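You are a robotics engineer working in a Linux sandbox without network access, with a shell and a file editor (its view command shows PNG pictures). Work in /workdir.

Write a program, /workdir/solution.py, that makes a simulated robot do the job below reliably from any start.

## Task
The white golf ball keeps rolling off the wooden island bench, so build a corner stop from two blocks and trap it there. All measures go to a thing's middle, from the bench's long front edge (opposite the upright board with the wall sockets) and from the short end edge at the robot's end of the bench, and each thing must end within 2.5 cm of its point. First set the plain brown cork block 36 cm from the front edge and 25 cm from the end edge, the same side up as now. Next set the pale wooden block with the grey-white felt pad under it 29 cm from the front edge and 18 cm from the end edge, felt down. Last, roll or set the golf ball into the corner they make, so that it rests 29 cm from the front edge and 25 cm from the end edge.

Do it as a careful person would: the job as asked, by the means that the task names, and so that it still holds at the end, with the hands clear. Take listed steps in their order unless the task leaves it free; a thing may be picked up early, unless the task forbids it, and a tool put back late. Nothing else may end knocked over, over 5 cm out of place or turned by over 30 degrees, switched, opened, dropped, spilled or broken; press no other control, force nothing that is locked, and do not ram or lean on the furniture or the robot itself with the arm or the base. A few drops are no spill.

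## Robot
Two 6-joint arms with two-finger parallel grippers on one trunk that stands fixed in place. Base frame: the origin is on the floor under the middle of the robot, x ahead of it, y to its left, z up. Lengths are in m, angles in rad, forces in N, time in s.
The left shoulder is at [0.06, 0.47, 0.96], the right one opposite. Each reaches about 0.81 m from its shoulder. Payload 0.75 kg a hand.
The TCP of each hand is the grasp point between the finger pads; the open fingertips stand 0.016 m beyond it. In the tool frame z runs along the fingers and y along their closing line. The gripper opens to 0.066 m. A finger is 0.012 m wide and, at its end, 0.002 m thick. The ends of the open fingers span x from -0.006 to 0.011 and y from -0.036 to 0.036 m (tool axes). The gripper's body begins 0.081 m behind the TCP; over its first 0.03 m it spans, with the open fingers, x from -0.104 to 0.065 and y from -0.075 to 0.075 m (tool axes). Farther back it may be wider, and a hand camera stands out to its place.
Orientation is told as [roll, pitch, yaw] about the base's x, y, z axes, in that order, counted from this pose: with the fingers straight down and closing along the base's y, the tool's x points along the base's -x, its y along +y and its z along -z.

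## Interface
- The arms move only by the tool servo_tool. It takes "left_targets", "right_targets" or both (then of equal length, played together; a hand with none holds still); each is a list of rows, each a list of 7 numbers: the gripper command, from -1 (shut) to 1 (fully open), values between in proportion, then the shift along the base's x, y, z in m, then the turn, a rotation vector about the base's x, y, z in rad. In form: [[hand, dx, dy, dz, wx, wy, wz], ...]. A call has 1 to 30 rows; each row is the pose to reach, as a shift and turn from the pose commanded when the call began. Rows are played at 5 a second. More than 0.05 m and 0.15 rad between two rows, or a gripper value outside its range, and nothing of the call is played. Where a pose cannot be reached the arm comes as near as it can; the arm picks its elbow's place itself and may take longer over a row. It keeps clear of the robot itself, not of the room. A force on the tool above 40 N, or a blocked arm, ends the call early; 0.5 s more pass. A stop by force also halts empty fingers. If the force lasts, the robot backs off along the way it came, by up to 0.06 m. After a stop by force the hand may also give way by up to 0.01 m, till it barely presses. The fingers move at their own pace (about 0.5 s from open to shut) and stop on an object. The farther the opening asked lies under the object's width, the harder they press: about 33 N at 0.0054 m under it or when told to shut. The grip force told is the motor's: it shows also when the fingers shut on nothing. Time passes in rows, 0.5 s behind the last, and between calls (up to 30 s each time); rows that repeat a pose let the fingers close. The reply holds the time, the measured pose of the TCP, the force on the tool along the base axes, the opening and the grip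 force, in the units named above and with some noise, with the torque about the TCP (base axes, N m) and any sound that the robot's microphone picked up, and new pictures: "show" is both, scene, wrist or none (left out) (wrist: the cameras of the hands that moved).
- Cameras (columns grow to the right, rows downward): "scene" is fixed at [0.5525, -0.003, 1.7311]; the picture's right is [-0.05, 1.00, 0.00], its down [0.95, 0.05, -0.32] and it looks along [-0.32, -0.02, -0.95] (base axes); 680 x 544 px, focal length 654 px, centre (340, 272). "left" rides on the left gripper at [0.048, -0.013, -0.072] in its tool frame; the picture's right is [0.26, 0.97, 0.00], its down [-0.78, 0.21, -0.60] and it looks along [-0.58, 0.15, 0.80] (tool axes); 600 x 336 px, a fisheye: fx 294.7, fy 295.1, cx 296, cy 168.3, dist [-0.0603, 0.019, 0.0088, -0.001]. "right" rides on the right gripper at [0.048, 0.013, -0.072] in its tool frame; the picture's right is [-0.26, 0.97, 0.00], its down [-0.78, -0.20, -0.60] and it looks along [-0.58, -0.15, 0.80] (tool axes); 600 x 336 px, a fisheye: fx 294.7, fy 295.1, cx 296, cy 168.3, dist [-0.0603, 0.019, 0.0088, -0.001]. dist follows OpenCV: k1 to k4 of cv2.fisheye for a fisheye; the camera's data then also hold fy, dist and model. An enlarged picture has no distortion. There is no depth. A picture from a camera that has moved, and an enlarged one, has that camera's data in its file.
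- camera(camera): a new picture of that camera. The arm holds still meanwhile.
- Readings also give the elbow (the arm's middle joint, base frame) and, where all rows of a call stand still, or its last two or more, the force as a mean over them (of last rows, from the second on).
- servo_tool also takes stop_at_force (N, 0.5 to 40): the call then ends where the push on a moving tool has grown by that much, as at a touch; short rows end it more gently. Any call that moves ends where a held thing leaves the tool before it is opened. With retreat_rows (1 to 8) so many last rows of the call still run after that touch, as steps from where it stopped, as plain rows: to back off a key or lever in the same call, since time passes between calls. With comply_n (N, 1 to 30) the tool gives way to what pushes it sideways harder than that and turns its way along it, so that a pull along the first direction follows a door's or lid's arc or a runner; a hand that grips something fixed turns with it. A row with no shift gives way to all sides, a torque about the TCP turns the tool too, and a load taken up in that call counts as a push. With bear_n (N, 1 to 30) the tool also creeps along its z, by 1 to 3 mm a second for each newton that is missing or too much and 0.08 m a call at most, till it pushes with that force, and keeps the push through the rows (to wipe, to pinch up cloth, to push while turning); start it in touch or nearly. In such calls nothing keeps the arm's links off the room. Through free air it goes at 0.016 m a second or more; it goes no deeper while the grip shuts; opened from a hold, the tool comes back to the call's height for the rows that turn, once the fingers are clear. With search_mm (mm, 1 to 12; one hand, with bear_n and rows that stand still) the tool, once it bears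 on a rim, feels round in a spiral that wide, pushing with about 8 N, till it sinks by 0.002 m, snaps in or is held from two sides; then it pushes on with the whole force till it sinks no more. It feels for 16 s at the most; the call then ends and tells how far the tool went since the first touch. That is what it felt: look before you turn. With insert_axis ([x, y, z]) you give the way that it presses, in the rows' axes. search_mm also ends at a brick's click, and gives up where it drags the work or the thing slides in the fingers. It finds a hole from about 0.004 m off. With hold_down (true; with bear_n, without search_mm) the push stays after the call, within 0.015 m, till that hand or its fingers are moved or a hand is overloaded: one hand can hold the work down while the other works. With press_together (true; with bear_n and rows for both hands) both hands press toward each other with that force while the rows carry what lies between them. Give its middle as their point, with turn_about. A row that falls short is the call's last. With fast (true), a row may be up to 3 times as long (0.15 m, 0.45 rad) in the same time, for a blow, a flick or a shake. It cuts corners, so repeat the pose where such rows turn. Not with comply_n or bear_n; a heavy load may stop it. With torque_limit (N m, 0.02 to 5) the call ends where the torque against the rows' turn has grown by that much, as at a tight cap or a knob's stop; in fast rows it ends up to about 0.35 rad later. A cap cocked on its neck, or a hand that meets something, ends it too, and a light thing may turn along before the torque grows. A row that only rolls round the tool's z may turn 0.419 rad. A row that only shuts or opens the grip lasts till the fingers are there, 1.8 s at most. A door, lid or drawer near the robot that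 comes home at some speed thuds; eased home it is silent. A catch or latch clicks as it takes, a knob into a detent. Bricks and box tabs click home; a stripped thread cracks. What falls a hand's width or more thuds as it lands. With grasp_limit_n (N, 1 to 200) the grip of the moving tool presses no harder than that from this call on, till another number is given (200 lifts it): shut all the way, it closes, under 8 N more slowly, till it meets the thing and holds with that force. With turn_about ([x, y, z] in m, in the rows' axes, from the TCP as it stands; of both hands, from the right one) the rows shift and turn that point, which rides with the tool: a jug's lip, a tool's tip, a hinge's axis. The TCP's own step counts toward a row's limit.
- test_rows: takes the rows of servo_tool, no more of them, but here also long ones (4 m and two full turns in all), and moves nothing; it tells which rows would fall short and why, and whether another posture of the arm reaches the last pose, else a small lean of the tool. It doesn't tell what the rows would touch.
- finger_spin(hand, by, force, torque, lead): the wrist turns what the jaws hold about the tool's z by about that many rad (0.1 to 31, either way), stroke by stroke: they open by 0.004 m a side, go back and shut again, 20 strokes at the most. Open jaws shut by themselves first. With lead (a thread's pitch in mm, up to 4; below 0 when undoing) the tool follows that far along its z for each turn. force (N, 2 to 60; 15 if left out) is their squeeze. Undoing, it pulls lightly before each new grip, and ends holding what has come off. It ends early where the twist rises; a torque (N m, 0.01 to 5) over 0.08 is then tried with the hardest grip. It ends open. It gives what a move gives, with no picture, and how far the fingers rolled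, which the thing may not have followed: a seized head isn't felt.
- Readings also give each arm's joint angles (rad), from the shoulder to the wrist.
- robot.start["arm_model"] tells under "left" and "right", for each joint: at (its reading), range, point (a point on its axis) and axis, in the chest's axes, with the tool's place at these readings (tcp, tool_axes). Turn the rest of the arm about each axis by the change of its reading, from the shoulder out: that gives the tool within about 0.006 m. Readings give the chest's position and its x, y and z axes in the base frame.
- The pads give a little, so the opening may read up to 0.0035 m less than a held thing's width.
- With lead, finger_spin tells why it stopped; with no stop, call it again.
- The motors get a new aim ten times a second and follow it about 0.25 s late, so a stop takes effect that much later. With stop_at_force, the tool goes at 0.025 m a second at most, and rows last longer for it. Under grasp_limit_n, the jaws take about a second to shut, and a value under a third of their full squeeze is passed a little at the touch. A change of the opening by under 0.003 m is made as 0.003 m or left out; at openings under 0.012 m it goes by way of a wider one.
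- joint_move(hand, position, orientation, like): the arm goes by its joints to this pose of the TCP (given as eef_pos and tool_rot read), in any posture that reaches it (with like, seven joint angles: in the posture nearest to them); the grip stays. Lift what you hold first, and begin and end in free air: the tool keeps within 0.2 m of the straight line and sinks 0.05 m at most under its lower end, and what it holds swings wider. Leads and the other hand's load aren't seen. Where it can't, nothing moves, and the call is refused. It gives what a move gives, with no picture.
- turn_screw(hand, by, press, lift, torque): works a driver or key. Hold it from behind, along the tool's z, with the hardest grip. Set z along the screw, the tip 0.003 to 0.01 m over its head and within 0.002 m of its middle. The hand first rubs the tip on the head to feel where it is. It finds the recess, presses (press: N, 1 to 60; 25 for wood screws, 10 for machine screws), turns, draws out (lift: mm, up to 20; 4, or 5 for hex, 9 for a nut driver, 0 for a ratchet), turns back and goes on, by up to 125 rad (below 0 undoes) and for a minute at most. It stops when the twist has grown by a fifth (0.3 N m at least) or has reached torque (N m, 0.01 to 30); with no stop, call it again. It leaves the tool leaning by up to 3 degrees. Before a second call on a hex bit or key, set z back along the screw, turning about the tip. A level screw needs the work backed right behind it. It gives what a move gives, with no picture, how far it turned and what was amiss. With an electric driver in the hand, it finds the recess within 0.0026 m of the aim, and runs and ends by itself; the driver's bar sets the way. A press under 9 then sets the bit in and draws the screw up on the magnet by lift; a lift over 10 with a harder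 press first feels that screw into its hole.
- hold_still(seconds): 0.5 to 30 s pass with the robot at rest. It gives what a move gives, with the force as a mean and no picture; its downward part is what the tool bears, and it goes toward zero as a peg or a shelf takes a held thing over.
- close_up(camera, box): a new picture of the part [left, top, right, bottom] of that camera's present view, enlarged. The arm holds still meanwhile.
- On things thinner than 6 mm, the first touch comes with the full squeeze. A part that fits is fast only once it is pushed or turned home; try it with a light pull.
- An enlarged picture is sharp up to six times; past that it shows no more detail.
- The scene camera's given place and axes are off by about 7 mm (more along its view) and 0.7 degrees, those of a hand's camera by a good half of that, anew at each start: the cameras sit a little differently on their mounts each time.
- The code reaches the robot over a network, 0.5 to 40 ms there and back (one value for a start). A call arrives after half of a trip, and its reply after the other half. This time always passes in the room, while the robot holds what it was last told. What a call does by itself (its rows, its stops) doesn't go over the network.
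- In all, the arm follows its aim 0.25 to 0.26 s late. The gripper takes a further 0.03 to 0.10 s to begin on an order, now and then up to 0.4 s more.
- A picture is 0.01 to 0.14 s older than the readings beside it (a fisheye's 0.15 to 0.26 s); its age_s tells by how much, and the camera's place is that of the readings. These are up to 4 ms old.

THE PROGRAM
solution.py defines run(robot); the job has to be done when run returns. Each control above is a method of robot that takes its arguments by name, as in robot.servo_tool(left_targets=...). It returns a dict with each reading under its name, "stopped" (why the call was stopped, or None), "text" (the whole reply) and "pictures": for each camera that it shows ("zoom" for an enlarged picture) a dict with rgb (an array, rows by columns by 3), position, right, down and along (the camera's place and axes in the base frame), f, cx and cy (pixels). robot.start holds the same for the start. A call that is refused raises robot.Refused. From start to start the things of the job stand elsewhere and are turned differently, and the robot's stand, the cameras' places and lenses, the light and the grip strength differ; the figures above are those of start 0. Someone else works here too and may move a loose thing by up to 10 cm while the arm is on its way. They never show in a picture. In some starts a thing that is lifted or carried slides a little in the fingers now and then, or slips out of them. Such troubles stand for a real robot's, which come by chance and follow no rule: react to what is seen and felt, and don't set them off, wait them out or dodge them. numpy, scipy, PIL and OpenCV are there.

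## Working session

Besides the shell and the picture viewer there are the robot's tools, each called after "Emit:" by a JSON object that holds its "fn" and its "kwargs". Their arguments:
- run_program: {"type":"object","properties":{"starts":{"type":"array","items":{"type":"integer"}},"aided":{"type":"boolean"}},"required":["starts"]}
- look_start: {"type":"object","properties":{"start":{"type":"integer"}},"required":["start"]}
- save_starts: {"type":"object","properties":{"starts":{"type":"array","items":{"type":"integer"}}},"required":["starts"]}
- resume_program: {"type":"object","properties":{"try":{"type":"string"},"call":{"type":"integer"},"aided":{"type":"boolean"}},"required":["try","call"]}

Start 0 reads:
time: 0.0
left_eef_pos: [0.2758, 0.0908, 1.0736]
left_tool_rot: [0.01, 0.005, -0.002]
left_contact_force: [0.0, 0.1, 0.5]
left_torque: [0.0, 0.07, 0.01]
left_gripper_width: 0.066
left_grasp_force: 0.0
left_joint angles: [1.054, 0.286, 0.0, 1.143, 0.0, 1.724, 1.052]
left_elbow: [0.1298, 0.3472, 1.231]
right_eef_pos: [0.2666, -0.1137, 1.0732]
right_tool_rot: [-0.01, 0.007, 0.0]
right_contact_force: [-0.7, -1.2, 0.3]
right_torque: [0.03, -0.03, -0.01]
right_gripper_width: 0.066
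right_grasp_force: 0.1
right_joint angles: [1.045, 0.194, 0.0, 1.278, 0.0, 1.684, 1.044]
right_elbow: [0.118, -0.3703, 1.2431]
chest position: [-0.0001, -0.0, 0.9599]
chest axes: [[1.0, -0.0002, 0.0], [0.0002, 1.0, 0.0], [0.0, 0.0, 1.0]]
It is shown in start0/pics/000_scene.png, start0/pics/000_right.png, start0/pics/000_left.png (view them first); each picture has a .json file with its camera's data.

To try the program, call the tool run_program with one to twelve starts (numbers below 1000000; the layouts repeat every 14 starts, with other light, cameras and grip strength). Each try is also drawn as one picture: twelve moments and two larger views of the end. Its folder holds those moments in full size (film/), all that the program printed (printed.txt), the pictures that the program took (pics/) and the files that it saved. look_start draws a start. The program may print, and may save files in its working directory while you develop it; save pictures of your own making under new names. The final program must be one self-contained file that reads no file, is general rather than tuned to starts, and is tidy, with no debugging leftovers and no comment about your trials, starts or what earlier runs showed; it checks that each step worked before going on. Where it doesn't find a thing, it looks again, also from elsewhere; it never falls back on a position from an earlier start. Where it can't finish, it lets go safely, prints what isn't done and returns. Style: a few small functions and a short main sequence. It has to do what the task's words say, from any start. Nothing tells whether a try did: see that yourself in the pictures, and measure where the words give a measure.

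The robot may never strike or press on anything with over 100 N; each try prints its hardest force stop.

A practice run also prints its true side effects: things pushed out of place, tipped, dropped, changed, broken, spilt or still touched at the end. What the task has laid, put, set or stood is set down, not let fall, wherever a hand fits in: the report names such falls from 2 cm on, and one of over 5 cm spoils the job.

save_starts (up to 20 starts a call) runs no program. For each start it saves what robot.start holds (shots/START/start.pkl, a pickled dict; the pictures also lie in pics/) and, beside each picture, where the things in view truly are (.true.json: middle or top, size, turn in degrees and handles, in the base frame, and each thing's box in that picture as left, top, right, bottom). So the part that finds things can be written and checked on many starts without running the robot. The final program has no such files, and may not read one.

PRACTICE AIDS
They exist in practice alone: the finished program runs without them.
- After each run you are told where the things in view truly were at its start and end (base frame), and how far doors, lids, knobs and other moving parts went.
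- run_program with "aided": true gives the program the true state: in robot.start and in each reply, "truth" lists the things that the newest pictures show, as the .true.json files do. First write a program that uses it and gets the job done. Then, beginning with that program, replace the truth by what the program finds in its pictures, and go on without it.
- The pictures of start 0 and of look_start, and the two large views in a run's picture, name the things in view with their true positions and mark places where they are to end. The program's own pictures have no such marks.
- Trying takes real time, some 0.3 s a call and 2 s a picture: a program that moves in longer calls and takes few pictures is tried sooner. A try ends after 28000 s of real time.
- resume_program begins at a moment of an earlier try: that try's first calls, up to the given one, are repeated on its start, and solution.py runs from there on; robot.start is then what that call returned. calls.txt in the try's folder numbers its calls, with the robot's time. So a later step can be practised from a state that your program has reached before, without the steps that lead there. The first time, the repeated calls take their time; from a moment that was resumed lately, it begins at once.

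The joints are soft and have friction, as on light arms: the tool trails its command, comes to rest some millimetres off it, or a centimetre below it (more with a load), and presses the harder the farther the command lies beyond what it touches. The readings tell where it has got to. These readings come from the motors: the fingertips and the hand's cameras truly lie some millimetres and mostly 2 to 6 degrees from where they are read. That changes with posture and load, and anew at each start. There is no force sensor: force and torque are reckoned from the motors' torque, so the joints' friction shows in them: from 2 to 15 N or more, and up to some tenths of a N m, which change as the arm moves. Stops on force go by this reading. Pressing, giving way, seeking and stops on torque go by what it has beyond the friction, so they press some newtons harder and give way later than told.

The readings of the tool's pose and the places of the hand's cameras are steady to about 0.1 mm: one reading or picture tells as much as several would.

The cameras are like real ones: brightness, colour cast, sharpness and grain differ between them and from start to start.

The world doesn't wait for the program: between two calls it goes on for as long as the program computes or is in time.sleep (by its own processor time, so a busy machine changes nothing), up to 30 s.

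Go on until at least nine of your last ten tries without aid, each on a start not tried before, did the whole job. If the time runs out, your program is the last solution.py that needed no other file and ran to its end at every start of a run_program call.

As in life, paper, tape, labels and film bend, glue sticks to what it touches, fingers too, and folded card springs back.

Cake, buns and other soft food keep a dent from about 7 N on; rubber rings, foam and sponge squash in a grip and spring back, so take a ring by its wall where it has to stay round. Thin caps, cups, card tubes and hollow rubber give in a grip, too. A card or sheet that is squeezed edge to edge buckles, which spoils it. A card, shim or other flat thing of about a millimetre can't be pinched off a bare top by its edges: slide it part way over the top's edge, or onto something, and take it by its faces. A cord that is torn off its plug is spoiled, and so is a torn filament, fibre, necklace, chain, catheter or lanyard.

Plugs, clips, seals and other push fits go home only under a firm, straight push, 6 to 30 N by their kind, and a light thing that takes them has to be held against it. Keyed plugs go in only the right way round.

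```bash
cd /workdir; ls -laR . | head -50; cat start0/pics/*.json; nproc; free -g; python3 -c "import cv2, scipy, numpy; print(cv2.__version__, scipy.__version__, numpy.__version__)"; pip list 2>/dev/null
```

```text
.:
total 16
drwxr-xr-x  4 agent agent 4096 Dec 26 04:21 .
drwxr-xr-x 22 root  root  4096 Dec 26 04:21 ..
drwxr-xr-x  2 agent agent 4096 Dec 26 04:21 pics
drwxr-xr-x  3 agent agent 4096 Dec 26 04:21 start0

./pics:
total 8
drwxr-xr-x 2 agent agent 4096 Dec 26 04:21 .
drwxr-xr-x 4 agent agent 4096 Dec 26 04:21 ..

./start0:
total 12
drwxr-xr-x 3 agent agent 4096 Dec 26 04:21 .
drwxr-xr-x 4 agent agent 4096 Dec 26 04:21 ..
drwxr-xr-x 2 agent agent 4096 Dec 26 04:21 pics

./start0/pics:
total 1004
drwxr-xr-x 2 agent agent   4096 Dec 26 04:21 .
drwxr-xr-x 3 agent agent   4096 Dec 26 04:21 ..
-rw-r--r-- 1 agent agent    271 Jan  1  1970 000_left.json
-rw-r--r-- 1 agent agent 290405 Jan  1  1970 000_left.png
-rw-r--r-- 1 agent agent    274 Jan  1  1970 000_right.json
-rw-r--r-- 1 agent agent 303858 Jan  1  1970 000_right.png
-rw-r--r-- 1 agent agent    198 Jan  1  1970 000_scene.json
-rw-r--r-- 1 agent agent 405612 Jan  1  1970 000_scene.png
{"position": [0.2284, 0.0778, 1.1459], "right": [-0.2546, 0.967, 0.0108], "down": [0.7777, 0.198, 0.5965], "along": [0.5748, 0.1603, -0.8025], "f": 294.7, "cx": 296.0, "cy": 168.3, "fy": 295.1, "dist": [-0.0603, 0.019, 0.0088, -0.001], "model": "fisheye", "age_s": 0.182}{"position": [0.2194, -0.0988, 1.1463], "right": [0.2559, 0.9666, -0.0118], "down": [0.7781, -0.1987, 0.5959], "along": [0.5737, -0.1616, -0.803], "f": 294.7, "cx": 296.0, "cy": 168.3, "fy": 295.1, "dist": [-0.0603, 0.019, 0.0088, -0.001], "model": "fisheye", "age_s": 0.18}{"position": [0.5525, -0.003, 1.7311], "right": [-0.0484, 0.9988, 0.0], "down": [0.9475,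 0.0459, -0.3165], "along": [-0.3161, -0.0153, -0.9486], "f": 653.5, "cx": 340.0, "cy": 272.0, "age_s": 0.095}2
               total        used        free      shared  buff/cache   available
Mem:               3           0           3           0           0           3
Swap:              0           0           0
4.12.0 1.16.1 2.3.5
```

View /workdir/start0/pics/000_scene.png

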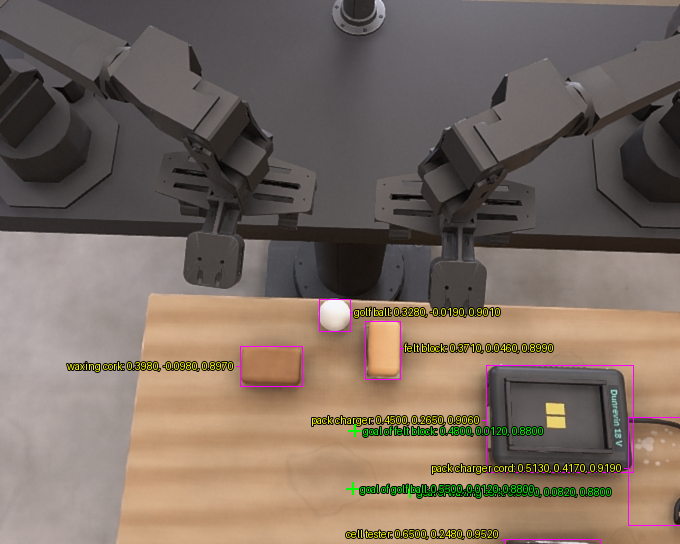

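View /workdir/start0/pics/000_right.png

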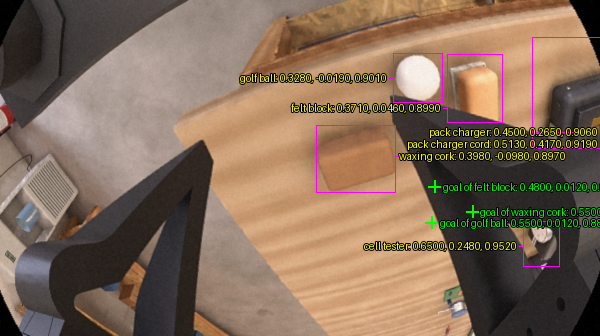

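View /workdir/start0/pics/000_left.png

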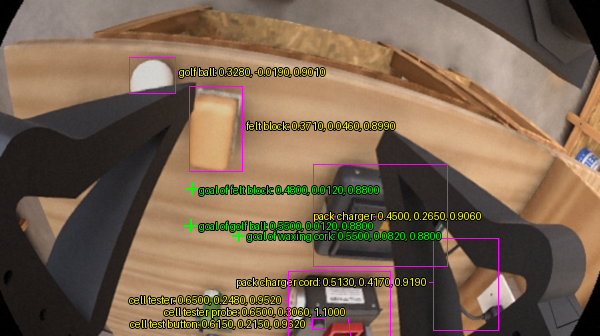

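Emit:
{"fn": "save_starts", "kwargs": {"starts": [0,1,2,3,4,5,6,7,8,9,10,11,12,13,14,15,16,17,18,19]}}

```text
shots/0: start.pkl, pics/000_scene.true.json, pics/000_right.true.json, pics/000_left.true.json
shots/1: start.pkl, pics/000_scene.true.json, pics/000_right.true.json, pics/000_left.true.json
shots/2: start.pkl, pics/000_scene.true.json, pics/000_right.true.json, pics/000_left.true.json
shots/3: start.pkl, pics/000_scene.true.json, pics/000_right.true.json, pics/000_left.true.json
shots/4: start.pkl, pics/000_scene.true.json, pics/000_right.true.json, pics/000_left.true.json
shots/5: start.pkl, pics/000_scene.true.json, pics/000_right.true.json, pics/000_left.true.json
shots/6: start.pkl, pics/000_scene.true.json, pics/000_right.true.json, pics/000_left.true.json
shots/7: start.pkl, pics/000_scene.true.json, pics/000_right.true.json, pics/000_left.true.json
shots/8: start.pkl, pics/000_scene.true.json, pics/000_right.true.json, pics/000_left.true.json
shots/9: start.pkl, pics/000_scene.true.json, pics/000_right.true.json, pics/000_left.true.json
shots/10: start.pkl, pics/000_scene.true.json, pics/000_right.true.json, pics/000_left.true.json
shots/11: start.pkl, pics/000_scene.true.json, pics/000_right.true.json, pics/000_left.true.json
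shots/12: start.pkl, pics/000_scene.true.json, pics/000_right.true.json, pics/000_left.true.json
shots/13: start.pkl, pics/000_scene.true.json, pics/000_right.true.json, pics/000_left.true.json
shots/14: start.pkl, pics/000_scene.true.json, pics/000_right.true.json, pics/000_left.true.json
shots/15: start.pkl, pics/000_scene.true.json, pics/000_right.true.json, pics/000_left.true.json
shots/16: start.pkl, pics/000_scene.true.json, pics/000_right.true.json, pics/000_left.true.json
shots/17: start.pkl, pics/000_scene.true.json, pics/000_right.true.json, pics/000_left.true.json
shots/18: start.pkl, pics/000_scene.true.json, pics/000_right.true.json, pics/000_left.true.json
shots/19: start.pkl, pics/000_scene.true.json, pics/000_right.true.json, pics/000_left.true.json
```

```bash
cd /workdir; ls shots/0 shots/0/pics; cat shots/0/pics/000_scene.true.json; echo; python3 -c "
import pickle, numpy as np
s=pickle.load(open('shots/0/start.pkl','rb'))
for k,v in s.items():
    if k=='pictures':
        for c,p in v.items(): print(c,{a:(b.shape if a=='rgb' else b) for a,b in p.items()})
    else: print(k,repr(v))
"
python3 -c "
from PIL import Image
W=Image.new('RGB',(680*4//1,544*4))
for i in range(16):
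    W.paste(Image.open(f'shots/{i}/pics/000_scene.png'),((i%4)*680,(i//4)*544))
W.resize((2040,1632),Image.LANCZOS).save('pics/m.png')
"
```

```text
shots/0:
pics
start.pkl

shots/0/pics:
000_left.json
000_left.png
000_left.true.json
000_right.json
000_right.png
000_right.true.json
000_scene.json
000_scene.png
000_scene.true.json
{"time_s": 0.0, "things": [{"name": "waxing cork", "centre": [0.398, -0.098, 0.897], "size": [0.075, 0.045, 0.035], "yaw": -90.0, "tilt": 0, "foot_top_z": [0.88, 0.915], "box": [240, 346, 302, 386]}, {"name": "island bench top", "top": [1.4, 0.055, 0.88], "size": [0.14, 1.9], "yaw": -90.0}, {"name": "felt block", "centre": [0.371, 0.046, 0.899], "size": [0.07, 0.045, 0.038], "yaw": 0.0, "tilt": 0, "foot_top_z": [0.88, 0.918], "box": [365, 321, 400, 379]}, {"name": "golf ball", "centre": [0.328, -0.019, 0.901], "size": [0.043, 0.043, 0.043], "yaw": 151.0, "tilt": 0, "foot_top_z": [0.88, 0.923], "box": [319, 299, 350, 331]}, {"name": "pack charger", "centre": [0.45, 0.265, 0.906], "size": [0.125, 0.17, 0.052], "yaw": 0.0, "tilt": 0, "foot_top_z": [0.88, 0.932], "box": [486, 365, 633, 472]}, {"name": "cell test button", "centre": [0.615, 0.215, 0.962], "handles": [[0.615, 0.215, 0.968]], "moves": "slides", "axis": [0.0, 0.0, -1.0], "now": -0.0, "shut_open": [0.0, 0.005]}, {"name": "pack charger cord", "centre": [0.513, 0.417, 0.919], "corners": [[0.569, 0.406, 0.885], [0.54, 0.461, 1.01], [0.456, 0.425, 0.89], [0.45, 0.35, 0.9]], "top_z": 1.01, "box": [628, 417, 680, 525]}, {"name": "cell tester probe", "centre": [0.65, 0.306, 1.1], "handles": [[0.65, 0.306, 1.111]], "moves": "turns", "axis": [1.0, 0.0, 0.0], "pivot": [0.65, 0.306, 1.017], "now": 0.0, "shut_open": [0.0, 90.0]}, {"name": "cell tester", "centre": [0.65, 0.248, 0.952], "size": [0.11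, 0.134, 0.144], "yaw": 0.0, "tilt": 0, "foot_top_z": [0.88, 1.024], "box": [505, 539, 600, 544]}]}
stopped None
text 'time: 0.0\nleft_eef_pos: [0.2758, 0.0908, 1.0736]\nleft_tool_rot: [0.01, 0.005, -0.002]\nleft_contact_force: [0.0, 0.1, 0.5]\nleft_torque: [0.0, 0.07, 0.01]\nleft_gripper_width: 0.066\nleft_grasp_force: 0.0\nleft_joint angles: [1.054, 0.286, 0.0, 1.143, 0.0, 1.724, 1.052]\nleft_elbow: [0.1298, 0.3472, 1.231]\nright_eef_pos: [0.2666, -0.1137, 1.0732]\nright_tool_rot: [-0.01, 0.007, 0.0]\nright_contact_force: [-0.7, -1.2, 0.3]\nright_torque: [0.03, -0.03, -0.01]\nright_gripper_width: 0.066\nright_grasp_force: 0.1\nright_joint angles: [1.045, 0.194, 0.0, 1.278, 0.0, 1.684, 1.044]\nright_elbow: [0.118, -0.3703, 1.2431]\nchest position: [-0.0001, -0.0, 0.9599]\nchest axes: [[1.0, -0.0002, 0.0], [0.0002, 1.0, 0.0], [0.0, 0.0, 1.0]]'
time 0.0
left_eef_pos [0.2758, 0.0908, 1.0736]
left_tool_rot [0.01, 0.005, -0.002]
left_contact_force [0.0, 0.1, 0.5]
left_torque [0.0, 0.07, 0.01]
left_gripper_width 0.066
left_grasp_force 0.0
left_joint angles [1.054, 0.286, 0.0, 1.143, 0.0, 1.724, 1.052]
left_elbow [0.1298, 0.3472, 1.231]
right_eef_pos [0.2666, -0.1137, 1.0732]
right_tool_rot [-0.01, 0.007, 0.0]
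right_contact_force [-0.7, -1.2, 0.3]
right_torque [0.03, -0.03, -0.01]
right_gripper_width 0.066
right_grasp_force 0.1
right_joint angles [1.045, 0.194, 0.0, 1.278, 0.0, 1.684, 1.044]
right_elbow [0.118, -0.3703, 1.2431]
chest position [-0.0001, -0.0, 0.9599]
chest axes [[1.0, -0.0002, 0.0], [0.0002, 1.0, 0.0], [0.0, 0.0, 1.0]]
scene {'position': array([ 0.5525, -0.003 ,  1.7311]), 'right': array([-0.0484,  0.9988,  0.    ]), 'down': array([ 0.9475,  0.0459, -0.3165]), 'along': array([-0.3161, -0.0153, -0.9486]), 'f': 653.5, 'cx': 340.0, 'cy': 272.0, 'age_s': 0.095, 'rgb': (544, 680, 3)}
right {'position': array([ 0.2194, -0.0988,  1.1463]), 'right': array([ 0.2559,  0.9666, -0.0118]), 'down': array([ 0.7781, -0.1987,  0.5959]), 'along': array([ 0.5737, -0.1616, -0.803 ]), 'f': 294.7, 'cx': 296.0, 'cy': 168.3, 'fy': 295.1, 'dist': array([-0.0603,  0.019 ,  0.0088, -0.001 ]), 'model': 'fisheye', 'age_s': 0.18, 'rgb': (336, 600, 3)}
left {'position': array([0.2284, 0.0778, 1.1459]), 'right': array([-0.2546,  0.967 ,  0.0108]), 'down': array([0.7777, 0.198 , 0.5965]), 'along': array([ 0.5748,  0.1603, -0.8025]), 'f': 294.7, 'cx': 296.0, 'cy': 168.3, 'fy': 295.1, 'dist': array([-0.0603,  0.019 ,  0.0088, -0.001 ]), 'model': 'fisheye', 'age_s': 0.182, 'rgb': (336, 600, 3)}
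arm_model {'left': {'at': [1.05348, 0.28606, 0.0, 1.14371, 0.0, 1.72404, 1.05174], 'range': [[-3.05433, 3.05433], [-1.81514, 1.22173], [0.0, 0.0], [0.03491, 3.10669], [-3.05433, 3.05433], [-1.8326, 2.19911], [-3.05433, 3.05433]], 'point': [[0.06, 0.47, -0.0481], [0.06, 0.47, 0.0], [0.06, 0.47, 0.0], [0.1301, 0.3468, 0.271], [0.2281, 0.1747, 0.2991], [0.277, 0.0887, 0.3132], [0.2764, 0.0898, 0.2085]], 'axis': [[0.0, 0.0, -1.0], [0.8691, 0.4946, 0.0], [0.0, 0.0, 0.0], [0.8691, 0.4946, 0.0], [-0.4897, 0.8605, -0.1406], [0.8691, 0.4946, -0.0001], [0.0061, -0.0106, 0.9999]], 'slides': [False, False, False, False, False, False, False], 'tcp': [0.2759, 0.0908, 0.1135], 'tool_axes': [[-1.0, 0.0009, 0.0053], [0.001, 0.9999, 0.0106], [-0.0053, 0.0106, -0.9999]]}, 'right': {'at': [1.04493, 0.19321, 0.0, 1.27723, 0.00052, 1.68424, 1.04353], 'range': [[-3.05433, 3.05433], [-1.81514, 1.22173], [0.0, 0.0], [0.03491, 3.10669], [-3.05433, 3.05433], [-1.8326, 2.19911], [-3.05433, 3.05433]], 'point': [[0.06, -0.47, -0.048], [0.06, -0.47, 0.0], [0.06, -0.47, 0.0], [0.1183, -0.3696, 0.283], [0.2181, -0.1975, 0.303], [0.2681, -0.1115, 0.313], [0.2673, -0.1126, 0.2083]], 'axis': [[0.0, 0.0, 1.0], [-0.8649, 0.502, 0.0], [0.0, 0.0, 0.0], [-0.8649, 0.502, 0.0], [0.4994, 0.8605, 0.1002], [-0.8649, 0.5019, 0.0005], [-0.0071, -0.0112, -0.9999]], 'slides': [False, False, False, False, False, False, False], 'tcp': [0.2668, -0.1137, 0.1133], 'tool_axes': [[-1.0, -0.0006, 0.0063], [-0.0006, 0.9999, -0.0112], [-0.0063, -0.0112, -0.9999]]}}
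```

View /workdir/pics/m.png

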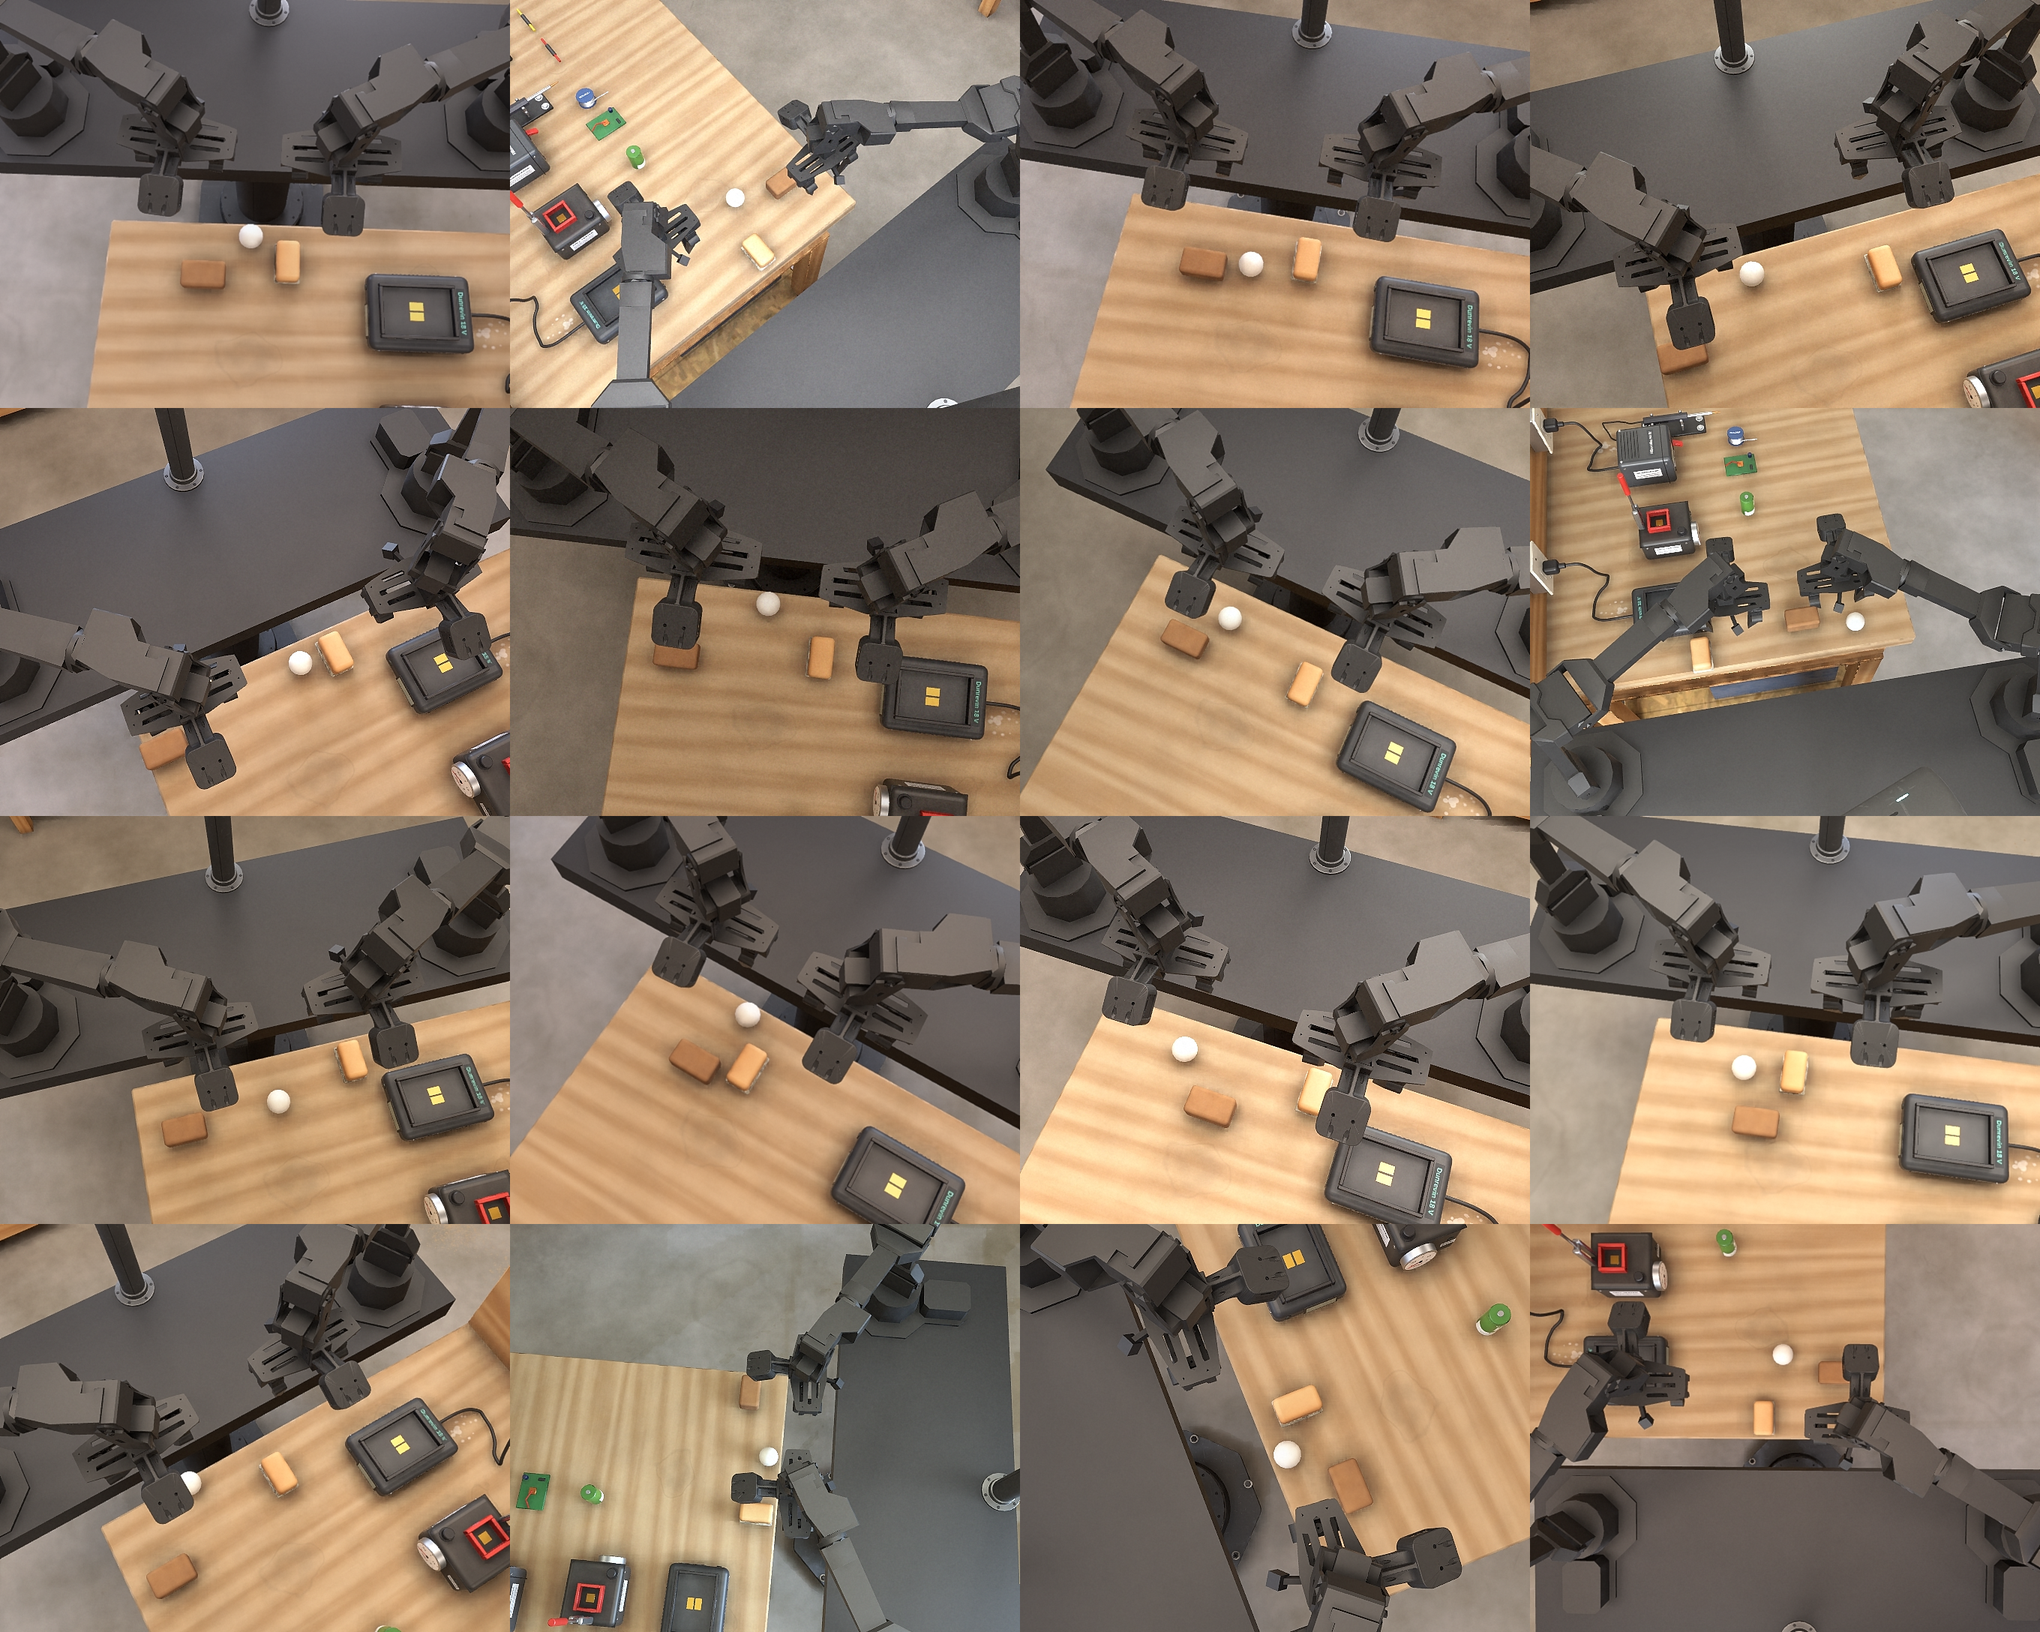

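```bash
cd /workdir; cat > tab.py <<'E'
import pickle, json, numpy as np, sys, glob
for i in sorted(int(p.split('/')[1]) for p in glob.glob('shots/*')):
    s=pickle.load(open(f'shots/{i}/start.pkl','rb'))
    T={}
    for c in ['scene','left','right']:
        for t in json.load(open(f'shots/{i}/pics/000_{c}.true.json'))['things']: T[t['name']]=t
    p=s['pictures']['scene']
    print(i,'cam',p['position'],p['along'],p['f'],p['rgb'].shape,'L',s['left_eef_pos'],'R',s['right_eef_pos'], s['chest position'])
    for n in ['island bench top','waxing cork','felt block','golf ball','pack charger']:
        t=T.get(n)
        if t: print('    ',n,t.get('centre',t.get('top')),t['size'],t['yaw'])
    if i<3: print(list(T))
E
python3 tab.py
```

```text
0 cam [ 0.5525 -0.003   1.7311] [-0.3161 -0.0153 -0.9486] 653.5 (544, 680, 3) L [0.2758, 0.0908, 1.0736] R [0.2666, -0.1137, 1.0732] [-0.0001, -0.0, 0.9599]
     island bench top [1.4, 0.055, 0.88] [0.14, 1.9] -90.0
     waxing cork [0.398, -0.098, 0.897] [0.075, 0.045, 0.035] -90.0
     felt block [0.371, 0.046, 0.899] [0.07, 0.045, 0.038] 0.0
     golf ball [0.328, -0.019, 0.901] [0.043, 0.043, 0.043] 151.0
     pack charger [0.45, 0.265, 0.906] [0.125, 0.17, 0.052] 0.0
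['waxing cork', 'island bench top', 'felt block', 'golf ball', 'pack charger', 'cell test button', 'pack charger cord', 'cell tester probe', 'cell tester']
1 cam [-0.0336  0.3164  2.0543] [ 0.3236 -0.2574 -0.9105] 747.3 (544, 680, 3) L [0.3367, 0.2491, 1.0751] R [0.281, -0.0717, 1.0727] [-0.0, -0.0, 0.96]
     island bench top [1.35, 0.155, 0.88] [0.14, 1.9] -90.0
     waxing cork [0.389, -0.072, 0.897] [0.075, 0.045, 0.035] -90.0
     felt block [0.295, 0.078, 0.899] [0.07, 0.045, 0.038] 0.0
     golf ball [0.426, 0.039, 0.901] [0.043, 0.043, 0.043] -173.0
     pack charger [0.4, 0.365, 0.906] [0.125, 0.17, 0.052] 0.0
['waxing cork', 'island bench top', 'felt block', 'golf ball', 'pack charger', 'cell test button', 'cell tester probe', 'cell tester', 'pack charger cord', 'green d cell']
2 cam [0.5436 0.0264 1.7116] [-0.3546 -0.0571 -0.9333] 657.3 (544, 680, 3) L [0.262, 0.1253, 1.074] R [0.2626, -0.1242, 1.0736] [-0.0001, 0.0, 0.96]
     island bench top [1.35, 0.055, 0.88] [0.14, 1.9] -90.0
     waxing cork [0.365, -0.113, 0.897] [0.075, 0.045, 0.035] -90.0
     felt block [0.329, 0.06, 0.899] [0.07, 0.045, 0.038] 0.0
     golf ball [0.353, -0.033, 0.901] [0.043, 0.043, 0.043] 175.0
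     pack charger [0.4, 0.265, 0.906] [0.125, 0.17, 0.052] 0.0
['waxing cork', 'island bench top', 'felt block', 'golf ball', 'pack charger', 'cell test button', 'cell tester probe', 'pack charger cord', 'cell tester', 'green d cell', 'pack charger plug']
3 cam [ 0.5432 -0.1136  1.7636] [-0.3685  0.111  -0.923 ] 705.5 (544, 680, 3) L [0.2629, 0.1234, 1.1221] R [0.3126, -0.1674, 1.0741] [-0.0, -0.0002, 0.96]
     island bench top [1.35, 0.055, 0.88] [0.14, 1.9] -90.0
     waxing cork [0.391, -0.232, 0.897] [0.075, 0.045, 0.035] -90.0
     felt block [0.347, 0.129, 0.899] [0.07, 0.045, 0.038] 0.0
     golf ball [0.294, -0.091, 0.901] [0.043, 0.043, 0.043] 40.0
     pack charger [0.4, 0.265, 0.906] [0.125, 0.17, 0.052] 0.0
4 cam [ 0.457  -0.129   1.7687] [-0.3034  0.1369 -0.943 ] 670.9 (544, 680, 3) L [0.3135, 0.165, 1.096] R [0.3168, -0.1588, 1.0741] [0.0, 0.0002, 0.9599]
     island bench top [1.35, 0.055, 0.88] [0.14, 1.9] -90.0
     waxing cork [0.333, -0.239, 0.897] [0.075, 0.045, 0.035] -90.0
     felt block [0.303, 0.099, 0.899] [0.07, 0.045, 0.038] 0.0
     golf ball [0.294, 0.034, 0.901] [0.043, 0.043, 0.043] -122.0
     pack charger [0.4, 0.265, 0.906] [0.125, 0.17, 0.052] 0.0
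5 cam [ 0.3929 -0.0145  1.7596] [-0.1211 -0.0144 -0.9925] 660.4 (544, 680, 3) L [0.2705, 0.1056, 1.074] R [0.2653, -0.1173, 1.1215] [-0.0, 0.0002, 0.96]
     island bench top [1.35, 0.055, 0.88] [0.14, 1.9] -90.0
     waxing cork [0.381, -0.18, 0.897] [0.075, 0.045, 0.035] -90.0
     felt block [0.357, 0.068, 0.899] [0.07, 0.045, 0.038] 0.0
     golf ball [0.275, -0.033, 0.901] [0.043, 0.043, 0.043] -138.0
     pack charger [0.4, 0.265, 0.906] [0.125, 0.17, 0.052] 0.0
6 cam [0.4626 0.0709 1.729 ] [-0.2391 -0.1122 -0.9645] 630.1 (544, 680, 3) L [0.2629, 0.1234, 1.074] R [0.2748, -0.0924, 1.0731] [-0.0, -0.0, 0.9599]
     island bench top [1.35, 0.055, 0.88] [0.14, 1.9] -90.0
     waxing cork [0.378, -0.145, 0.897] [0.075, 0.045, 0.035] -90.0
     felt block [0.359, 0.08, 0.899] [0.07, 0.045, 0.038] 0.0
     golf ball [0.31, -0.09, 0.901] [0.043, 0.043, 0.043] -171.0
     pack charger [0.4, 0.265, 0.906] [0.125, 0.17, 0.052] 0.0
7 cam [-0.1451  0.1034  2.0695] [ 0.3891 -0.0614 -0.9192] 747.3 (544, 680, 3) L [0.2612, 0.1252, 1.0963] R [0.2788, -0.0796, 1.0991] [-0.0001, 0.0001, 0.96]
     island bench top [1.35, 0.055, 0.88] [0.14, 1.9] -90.0
     waxing cork [0.331, -0.025, 0.897] [0.075, 0.045, 0.035] -90.0
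     felt block [0.283, 0.209, 0.899] [0.07, 0.045, 0.038] 0.0
     golf ball [0.303, -0.142, 0.901] [0.043, 0.043, 0.043] -68.0
     pack charger [0.4, 0.265, 0.906] [0.125, 0.17, 0.052] 0.0
8 cam [ 0.4953 -0.0829  1.7656] [-0.3334  0.0845 -0.939 ] 645.1 (544, 680, 3) L [0.2746, 0.093, 1.1175] R [0.2671, -0.1126, 1.0734] [0.0001, 0.0002, 0.96]
     island bench top [1.35, 0.055, 0.88] [0.14, 1.9] -90.0
     waxing cork [0.351, -0.188, 0.897] [0.075, 0.045, 0.035] -90.0
     felt block [0.3, 0.137, 0.899] [0.07, 0.045, 0.038] 0.0
     golf ball [0.342, -0.014, 0.901] [0.043, 0.043, 0.043] 162.0
     pack charger [0.4, 0.265, 0.906] [0.125, 0.17, 0.052] 0.0
9 cam [0.5112 0.0927 1.7099] [-0.2753 -0.1702 -0.9462] 687.2 (544, 680, 3) L [0.2762, 0.0901, 1.0729] R [0.2646, -0.1192, 1.0739] [-0.0, -0.0001, 0.96]
     island bench top [1.35, 0.055, 0.88] [0.14, 1.9] -90.0
     waxing cork [0.39, -0.104, 0.897] [0.075, 0.045, 0.035] -90.0
     felt block [0.356, -0.026, 0.899] [0.07, 0.045, 0.038] 0.0
     golf ball [0.278, -0.072, 0.901] [0.043, 0.043, 0.043] -60.0
     pack charger [0.4, 0.265, 0.906] [0.125, 0.17, 0.052] 0.0
10 cam [0.535 0.127 1.705] [-0.3502 -0.1169 -0.9294] 666.8 (544, 680, 3) L [0.3172, 0.1586, 1.0742] R [0.2728, -0.0979, 1.0733] [0.0, 0.0002, 0.9601]
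     island bench top [1.35, 0.055, 0.88] [0.14, 1.9] -90.0
     waxing cork [0.387, -0.028, 0.897] [0.075, 0.045, 0.035] -90.0
     felt block [0.311, 0.122, 0.899] [0.07, 0.045, 0.038] 0.0
     golf ball [0.312, -0.104, 0.901] [0.043, 0.043, 0.043] 90.0
     pack charger [0.4, 0.265, 0.906] [0.125, 0.17, 0.052] 0.0
11 cam [0.5227 0.0117 1.7205] [-0.3343 -0.0461 -0.9413] 647.0 (544, 680, 3) L [0.2775, 0.0851, 1.1103] R [0.2617, -0.1256, 1.0739] [-0.0001, -0.0001, 0.9599]
     island bench top [1.35, 0.055, 0.88] [0.14, 1.9] -90.0
     waxing cork [0.419, -0.061, 0.897] [0.075, 0.045, 0.035] -90.0
     felt block [0.326, -0.009, 0.899] [0.07, 0.045, 0.038] 0.0
     golf ball [0.33, -0.096, 0.901] [0.043, 0.043, 0.043] -73.0
     pack charger [0.4, 0.265, 0.906] [0.125, 0.17, 0.052] 0.0
12 cam [ 0.5086 -0.1067  1.7446] [-0.2972  0.1704 -0.9395] 643.8 (544, 680, 3) L [0.2638, 0.1216, 1.0998] R [0.2627, -0.1234, 1.1002] [-0.0, -0.0001, 0.9599]
     island bench top [1.35, 0.055, 0.88] [0.14, 1.9] -90.0
     waxing cork [0.392, -0.199, 0.897] [0.075, 0.045, 0.035] -90.0
     felt block [0.332, 0.046, 0.899] [0.07, 0.045, 0.038] 0.0
     golf ball [0.267, -0.101, 0.901] [0.043, 0.043, 0.043] -93.0
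     pack charger [0.4, 0.265, 0.906] [0.125, 0.17, 0.052] 0.0
13 cam [0.3054 0.3024 2.1032] [ 0.0293 -0.3084 -0.9508] 747.3 (544, 680, 3) L [0.2672, 0.1129, 1.0732] R [0.2668, -0.114, 1.0741] [-0.0001, 0.0001, 0.9599]
     island bench top [1.4, 0.105, 0.88] [0.14, 1.9] -90.0
     waxing cork [0.385, -0.166, 0.897] [0.075, 0.045, 0.035] -90.0
     felt block [0.344, 0.11, 0.899] [0.07, 0.045, 0.038] 0.0
     golf ball [0.329, -0.017, 0.901] [0.043, 0.043, 0.043] 21.0
     pack charger [0.45, 0.315, 0.906] [0.125, 0.17, 0.052] 0.0
14 cam [ 0.2941 -0.0683  1.7604] [ 0.047   0.119  -0.9918] 747.3 (544, 680, 3) L [0.2602, 0.1286, 1.1249] R [0.3135, -0.1657, 1.1132] [-0.0002, 0.0, 0.9602]
     island bench top [1.4, 0.055, 0.88] [0.14, 1.9] -90.0
     waxing cork [0.398, -0.098, 0.897] [0.075, 0.045, 0.035] -90.0
     felt block [0.371, 0.046, 0.899] [0.07, 0.045, 0.038] 0.0
     golf ball [0.328, -0.019, 0.901] [0.043, 0.043, 0.043] 151.0
     pack charger [0.45, 0.265, 0.906] [0.125, 0.17, 0.052] 0.0
15 cam [0.3019 0.0212 1.7783] [-0.0209  0.009  -0.9997] 565.1 (544, 680, 3) L [0.3409, 0.2435, 1.0749] R [0.2811, -0.0709, 1.0726] [-0.0001, -0.0, 0.9599]
     island bench top [1.35, 0.155, 0.88] [0.14, 1.9] -90.0
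     waxing cork [0.389, -0.072, 0.897] [0.075, 0.045, 0.035] -90.0
     felt block [0.295, 0.078, 0.899] [0.07, 0.045, 0.038] 0.0
     golf ball [0.426, 0.039, 0.901] [0.043, 0.043, 0.043] -173.0
     pack charger [0.4, 0.365, 0.906] [0.125, 0.17, 0.052] 0.0
16 cam [ 0.4484 -0.1691  1.7128] [-0.2227  0.2695 -0.9369] 735.1 (544, 680, 3) L [0.3144, 0.1645, 1.096] R [0.2622, -0.1247, 1.103] [0.0001, 0.0001, 0.9599]
     island bench top [1.35, 0.055, 0.88] [0.14, 1.9] -90.0
     waxing cork [0.365, -0.113, 0.897] [0.075, 0.045, 0.035] -90.0
     felt block [0.329, 0.06, 0.899] [0.07, 0.045, 0.038] 0.0
     golf ball [0.353, -0.033, 0.901] [0.043, 0.043, 0.043] 176.0
     pack charger [0.4, 0.265, 0.906] [0.125, 0.17, 0.052] 0.0
17 cam [ 0.497  -0.1046  1.7785] [-0.3151  0.0997 -0.9438] 704.7 (544, 680, 3) L [0.2696, 0.1081, 1.0734] R [0.2691, -0.1092, 1.0737] [0.0, -0.0001, 0.9601]
     island bench top [1.35, 0.055, 0.88] [0.14, 1.9] -90.0
     waxing cork [0.391, -0.232, 0.897] [0.075, 0.045, 0.035] -90.0
     felt block [0.347, 0.129, 0.899] [0.07, 0.045, 0.038] 0.0
     golf ball [0.294, -0.091, 0.901] [0.043, 0.043, 0.043] 40.0
     pack charger [0.4, 0.265, 0.906] [0.125, 0.17, 0.052] 0.0
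18 cam [ 0.4909 -0.1334  1.7603] [-0.3396  0.1378 -0.9304] 665.9 (544, 680, 3) L [0.3156, 0.1607, 1.0734] R [0.2758, -0.089, 1.0733] [-0.0001, 0.0, 0.9601]
     island bench top [1.35, 0.055, 0.88] [0.14, 1.9] -90.0
     waxing cork [0.333, -0.239, 0.897] [0.075, 0.045, 0.035] -90.0
     felt block [0.303, 0.099, 0.899] [0.07, 0.045, 0.038] 0.0
     golf ball [0.294, 0.034, 0.901] [0.043, 0.043, 0.043] -122.0
     pack charger [0.4, 0.265, 0.906] [0.125, 0.17, 0.052] 0.0
19 cam [0.5321 0.0819 1.7119] [-0.2815 -0.1377 -0.9496] 738.6 (544, 680, 3) L [0.2629, 0.1243, 1.0962] R [0.2671, -0.1134, 1.1179] [-0.0002, 0.0001, 0.9599]
     island bench top [1.35, 0.055, 0.88] [0.14, 1.9] -90.0
     waxing cork [0.381, -0.18, 0.897] [0.075, 0.045, 0.035] -90.0
     felt block [0.357, 0.068, 0.899] [0.07, 0.045, 0.038] 0.0
     golf ball [0.275, -0.033, 0.901] [0.043, 0.043, 0.043] -138.0
     pack charger [0.4, 0.265, 0.906] [0.125, 0.17, 0.052] 0.0
```

Emit:
{"fn": "look_start", "kwargs": {"start": 1}}

```text
time: 0.0
left_eef_pos: [0.3367, 0.2491, 1.0751]
left_tool_rot: [0.005, 0.005, 0.002]
left_contact_force: [0.5, -0.2, 0.6]
left_torque: [0.01, -0.04, 0.0]
left_gripper_width: 0.066
left_grasp_force: 0.1
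left_joint angles: [0.674, -0.012, 0.0, 1.536, 0.0, 1.627, 0.675]
left_elbow: [0.104, 0.435, 1.261]
right_eef_pos: [0.281, -0.0717, 1.0727]
right_tool_rot: [-0.012, 0.007, 0.002]
right_contact_force: [0.2, 0.3, -0.1]
right_torque: [-0.02, 0.02, 0.01]
right_gripper_width: 0.066
right_grasp_force: 0.0
right_joint angles: [1.065, 0.367, 0.0, 1.025, 0.0, 1.765, 1.063]
right_elbow: [0.139, -0.3269, 1.2191]
chest position: [-0.0, -0.0, 0.96]
chest axes: [[1.0, 0.0, 0.0], [0.0, 1.0, 0.0], [0.0, 0.0, 1.0]]
pictures: runs/002_start1/pics/000_scene.png, runs/002_start1/pics/000_right.png, runs/002_start1/pics/000_left.png
```

View /workdir/runs/002_start1/pics/000_scene.png

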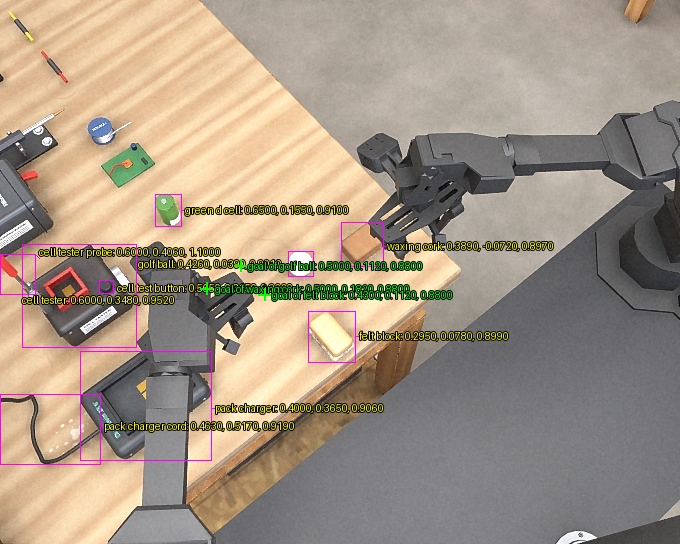

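```bash
cd /workdir; python3 -c "
from PIL import Image
W=Image.new('RGB',(1800,336*4))
k=0
for i in [0,1,3,4,7,13]:
  for c in ['left','right']:
    W.paste(Image.open(f'shots/{i}/pics/000_{c}.png'),((k%3)*600,(k//3)*336)); k+=1
W.save('pics/m.png')
"
```

```text
(no output)
```

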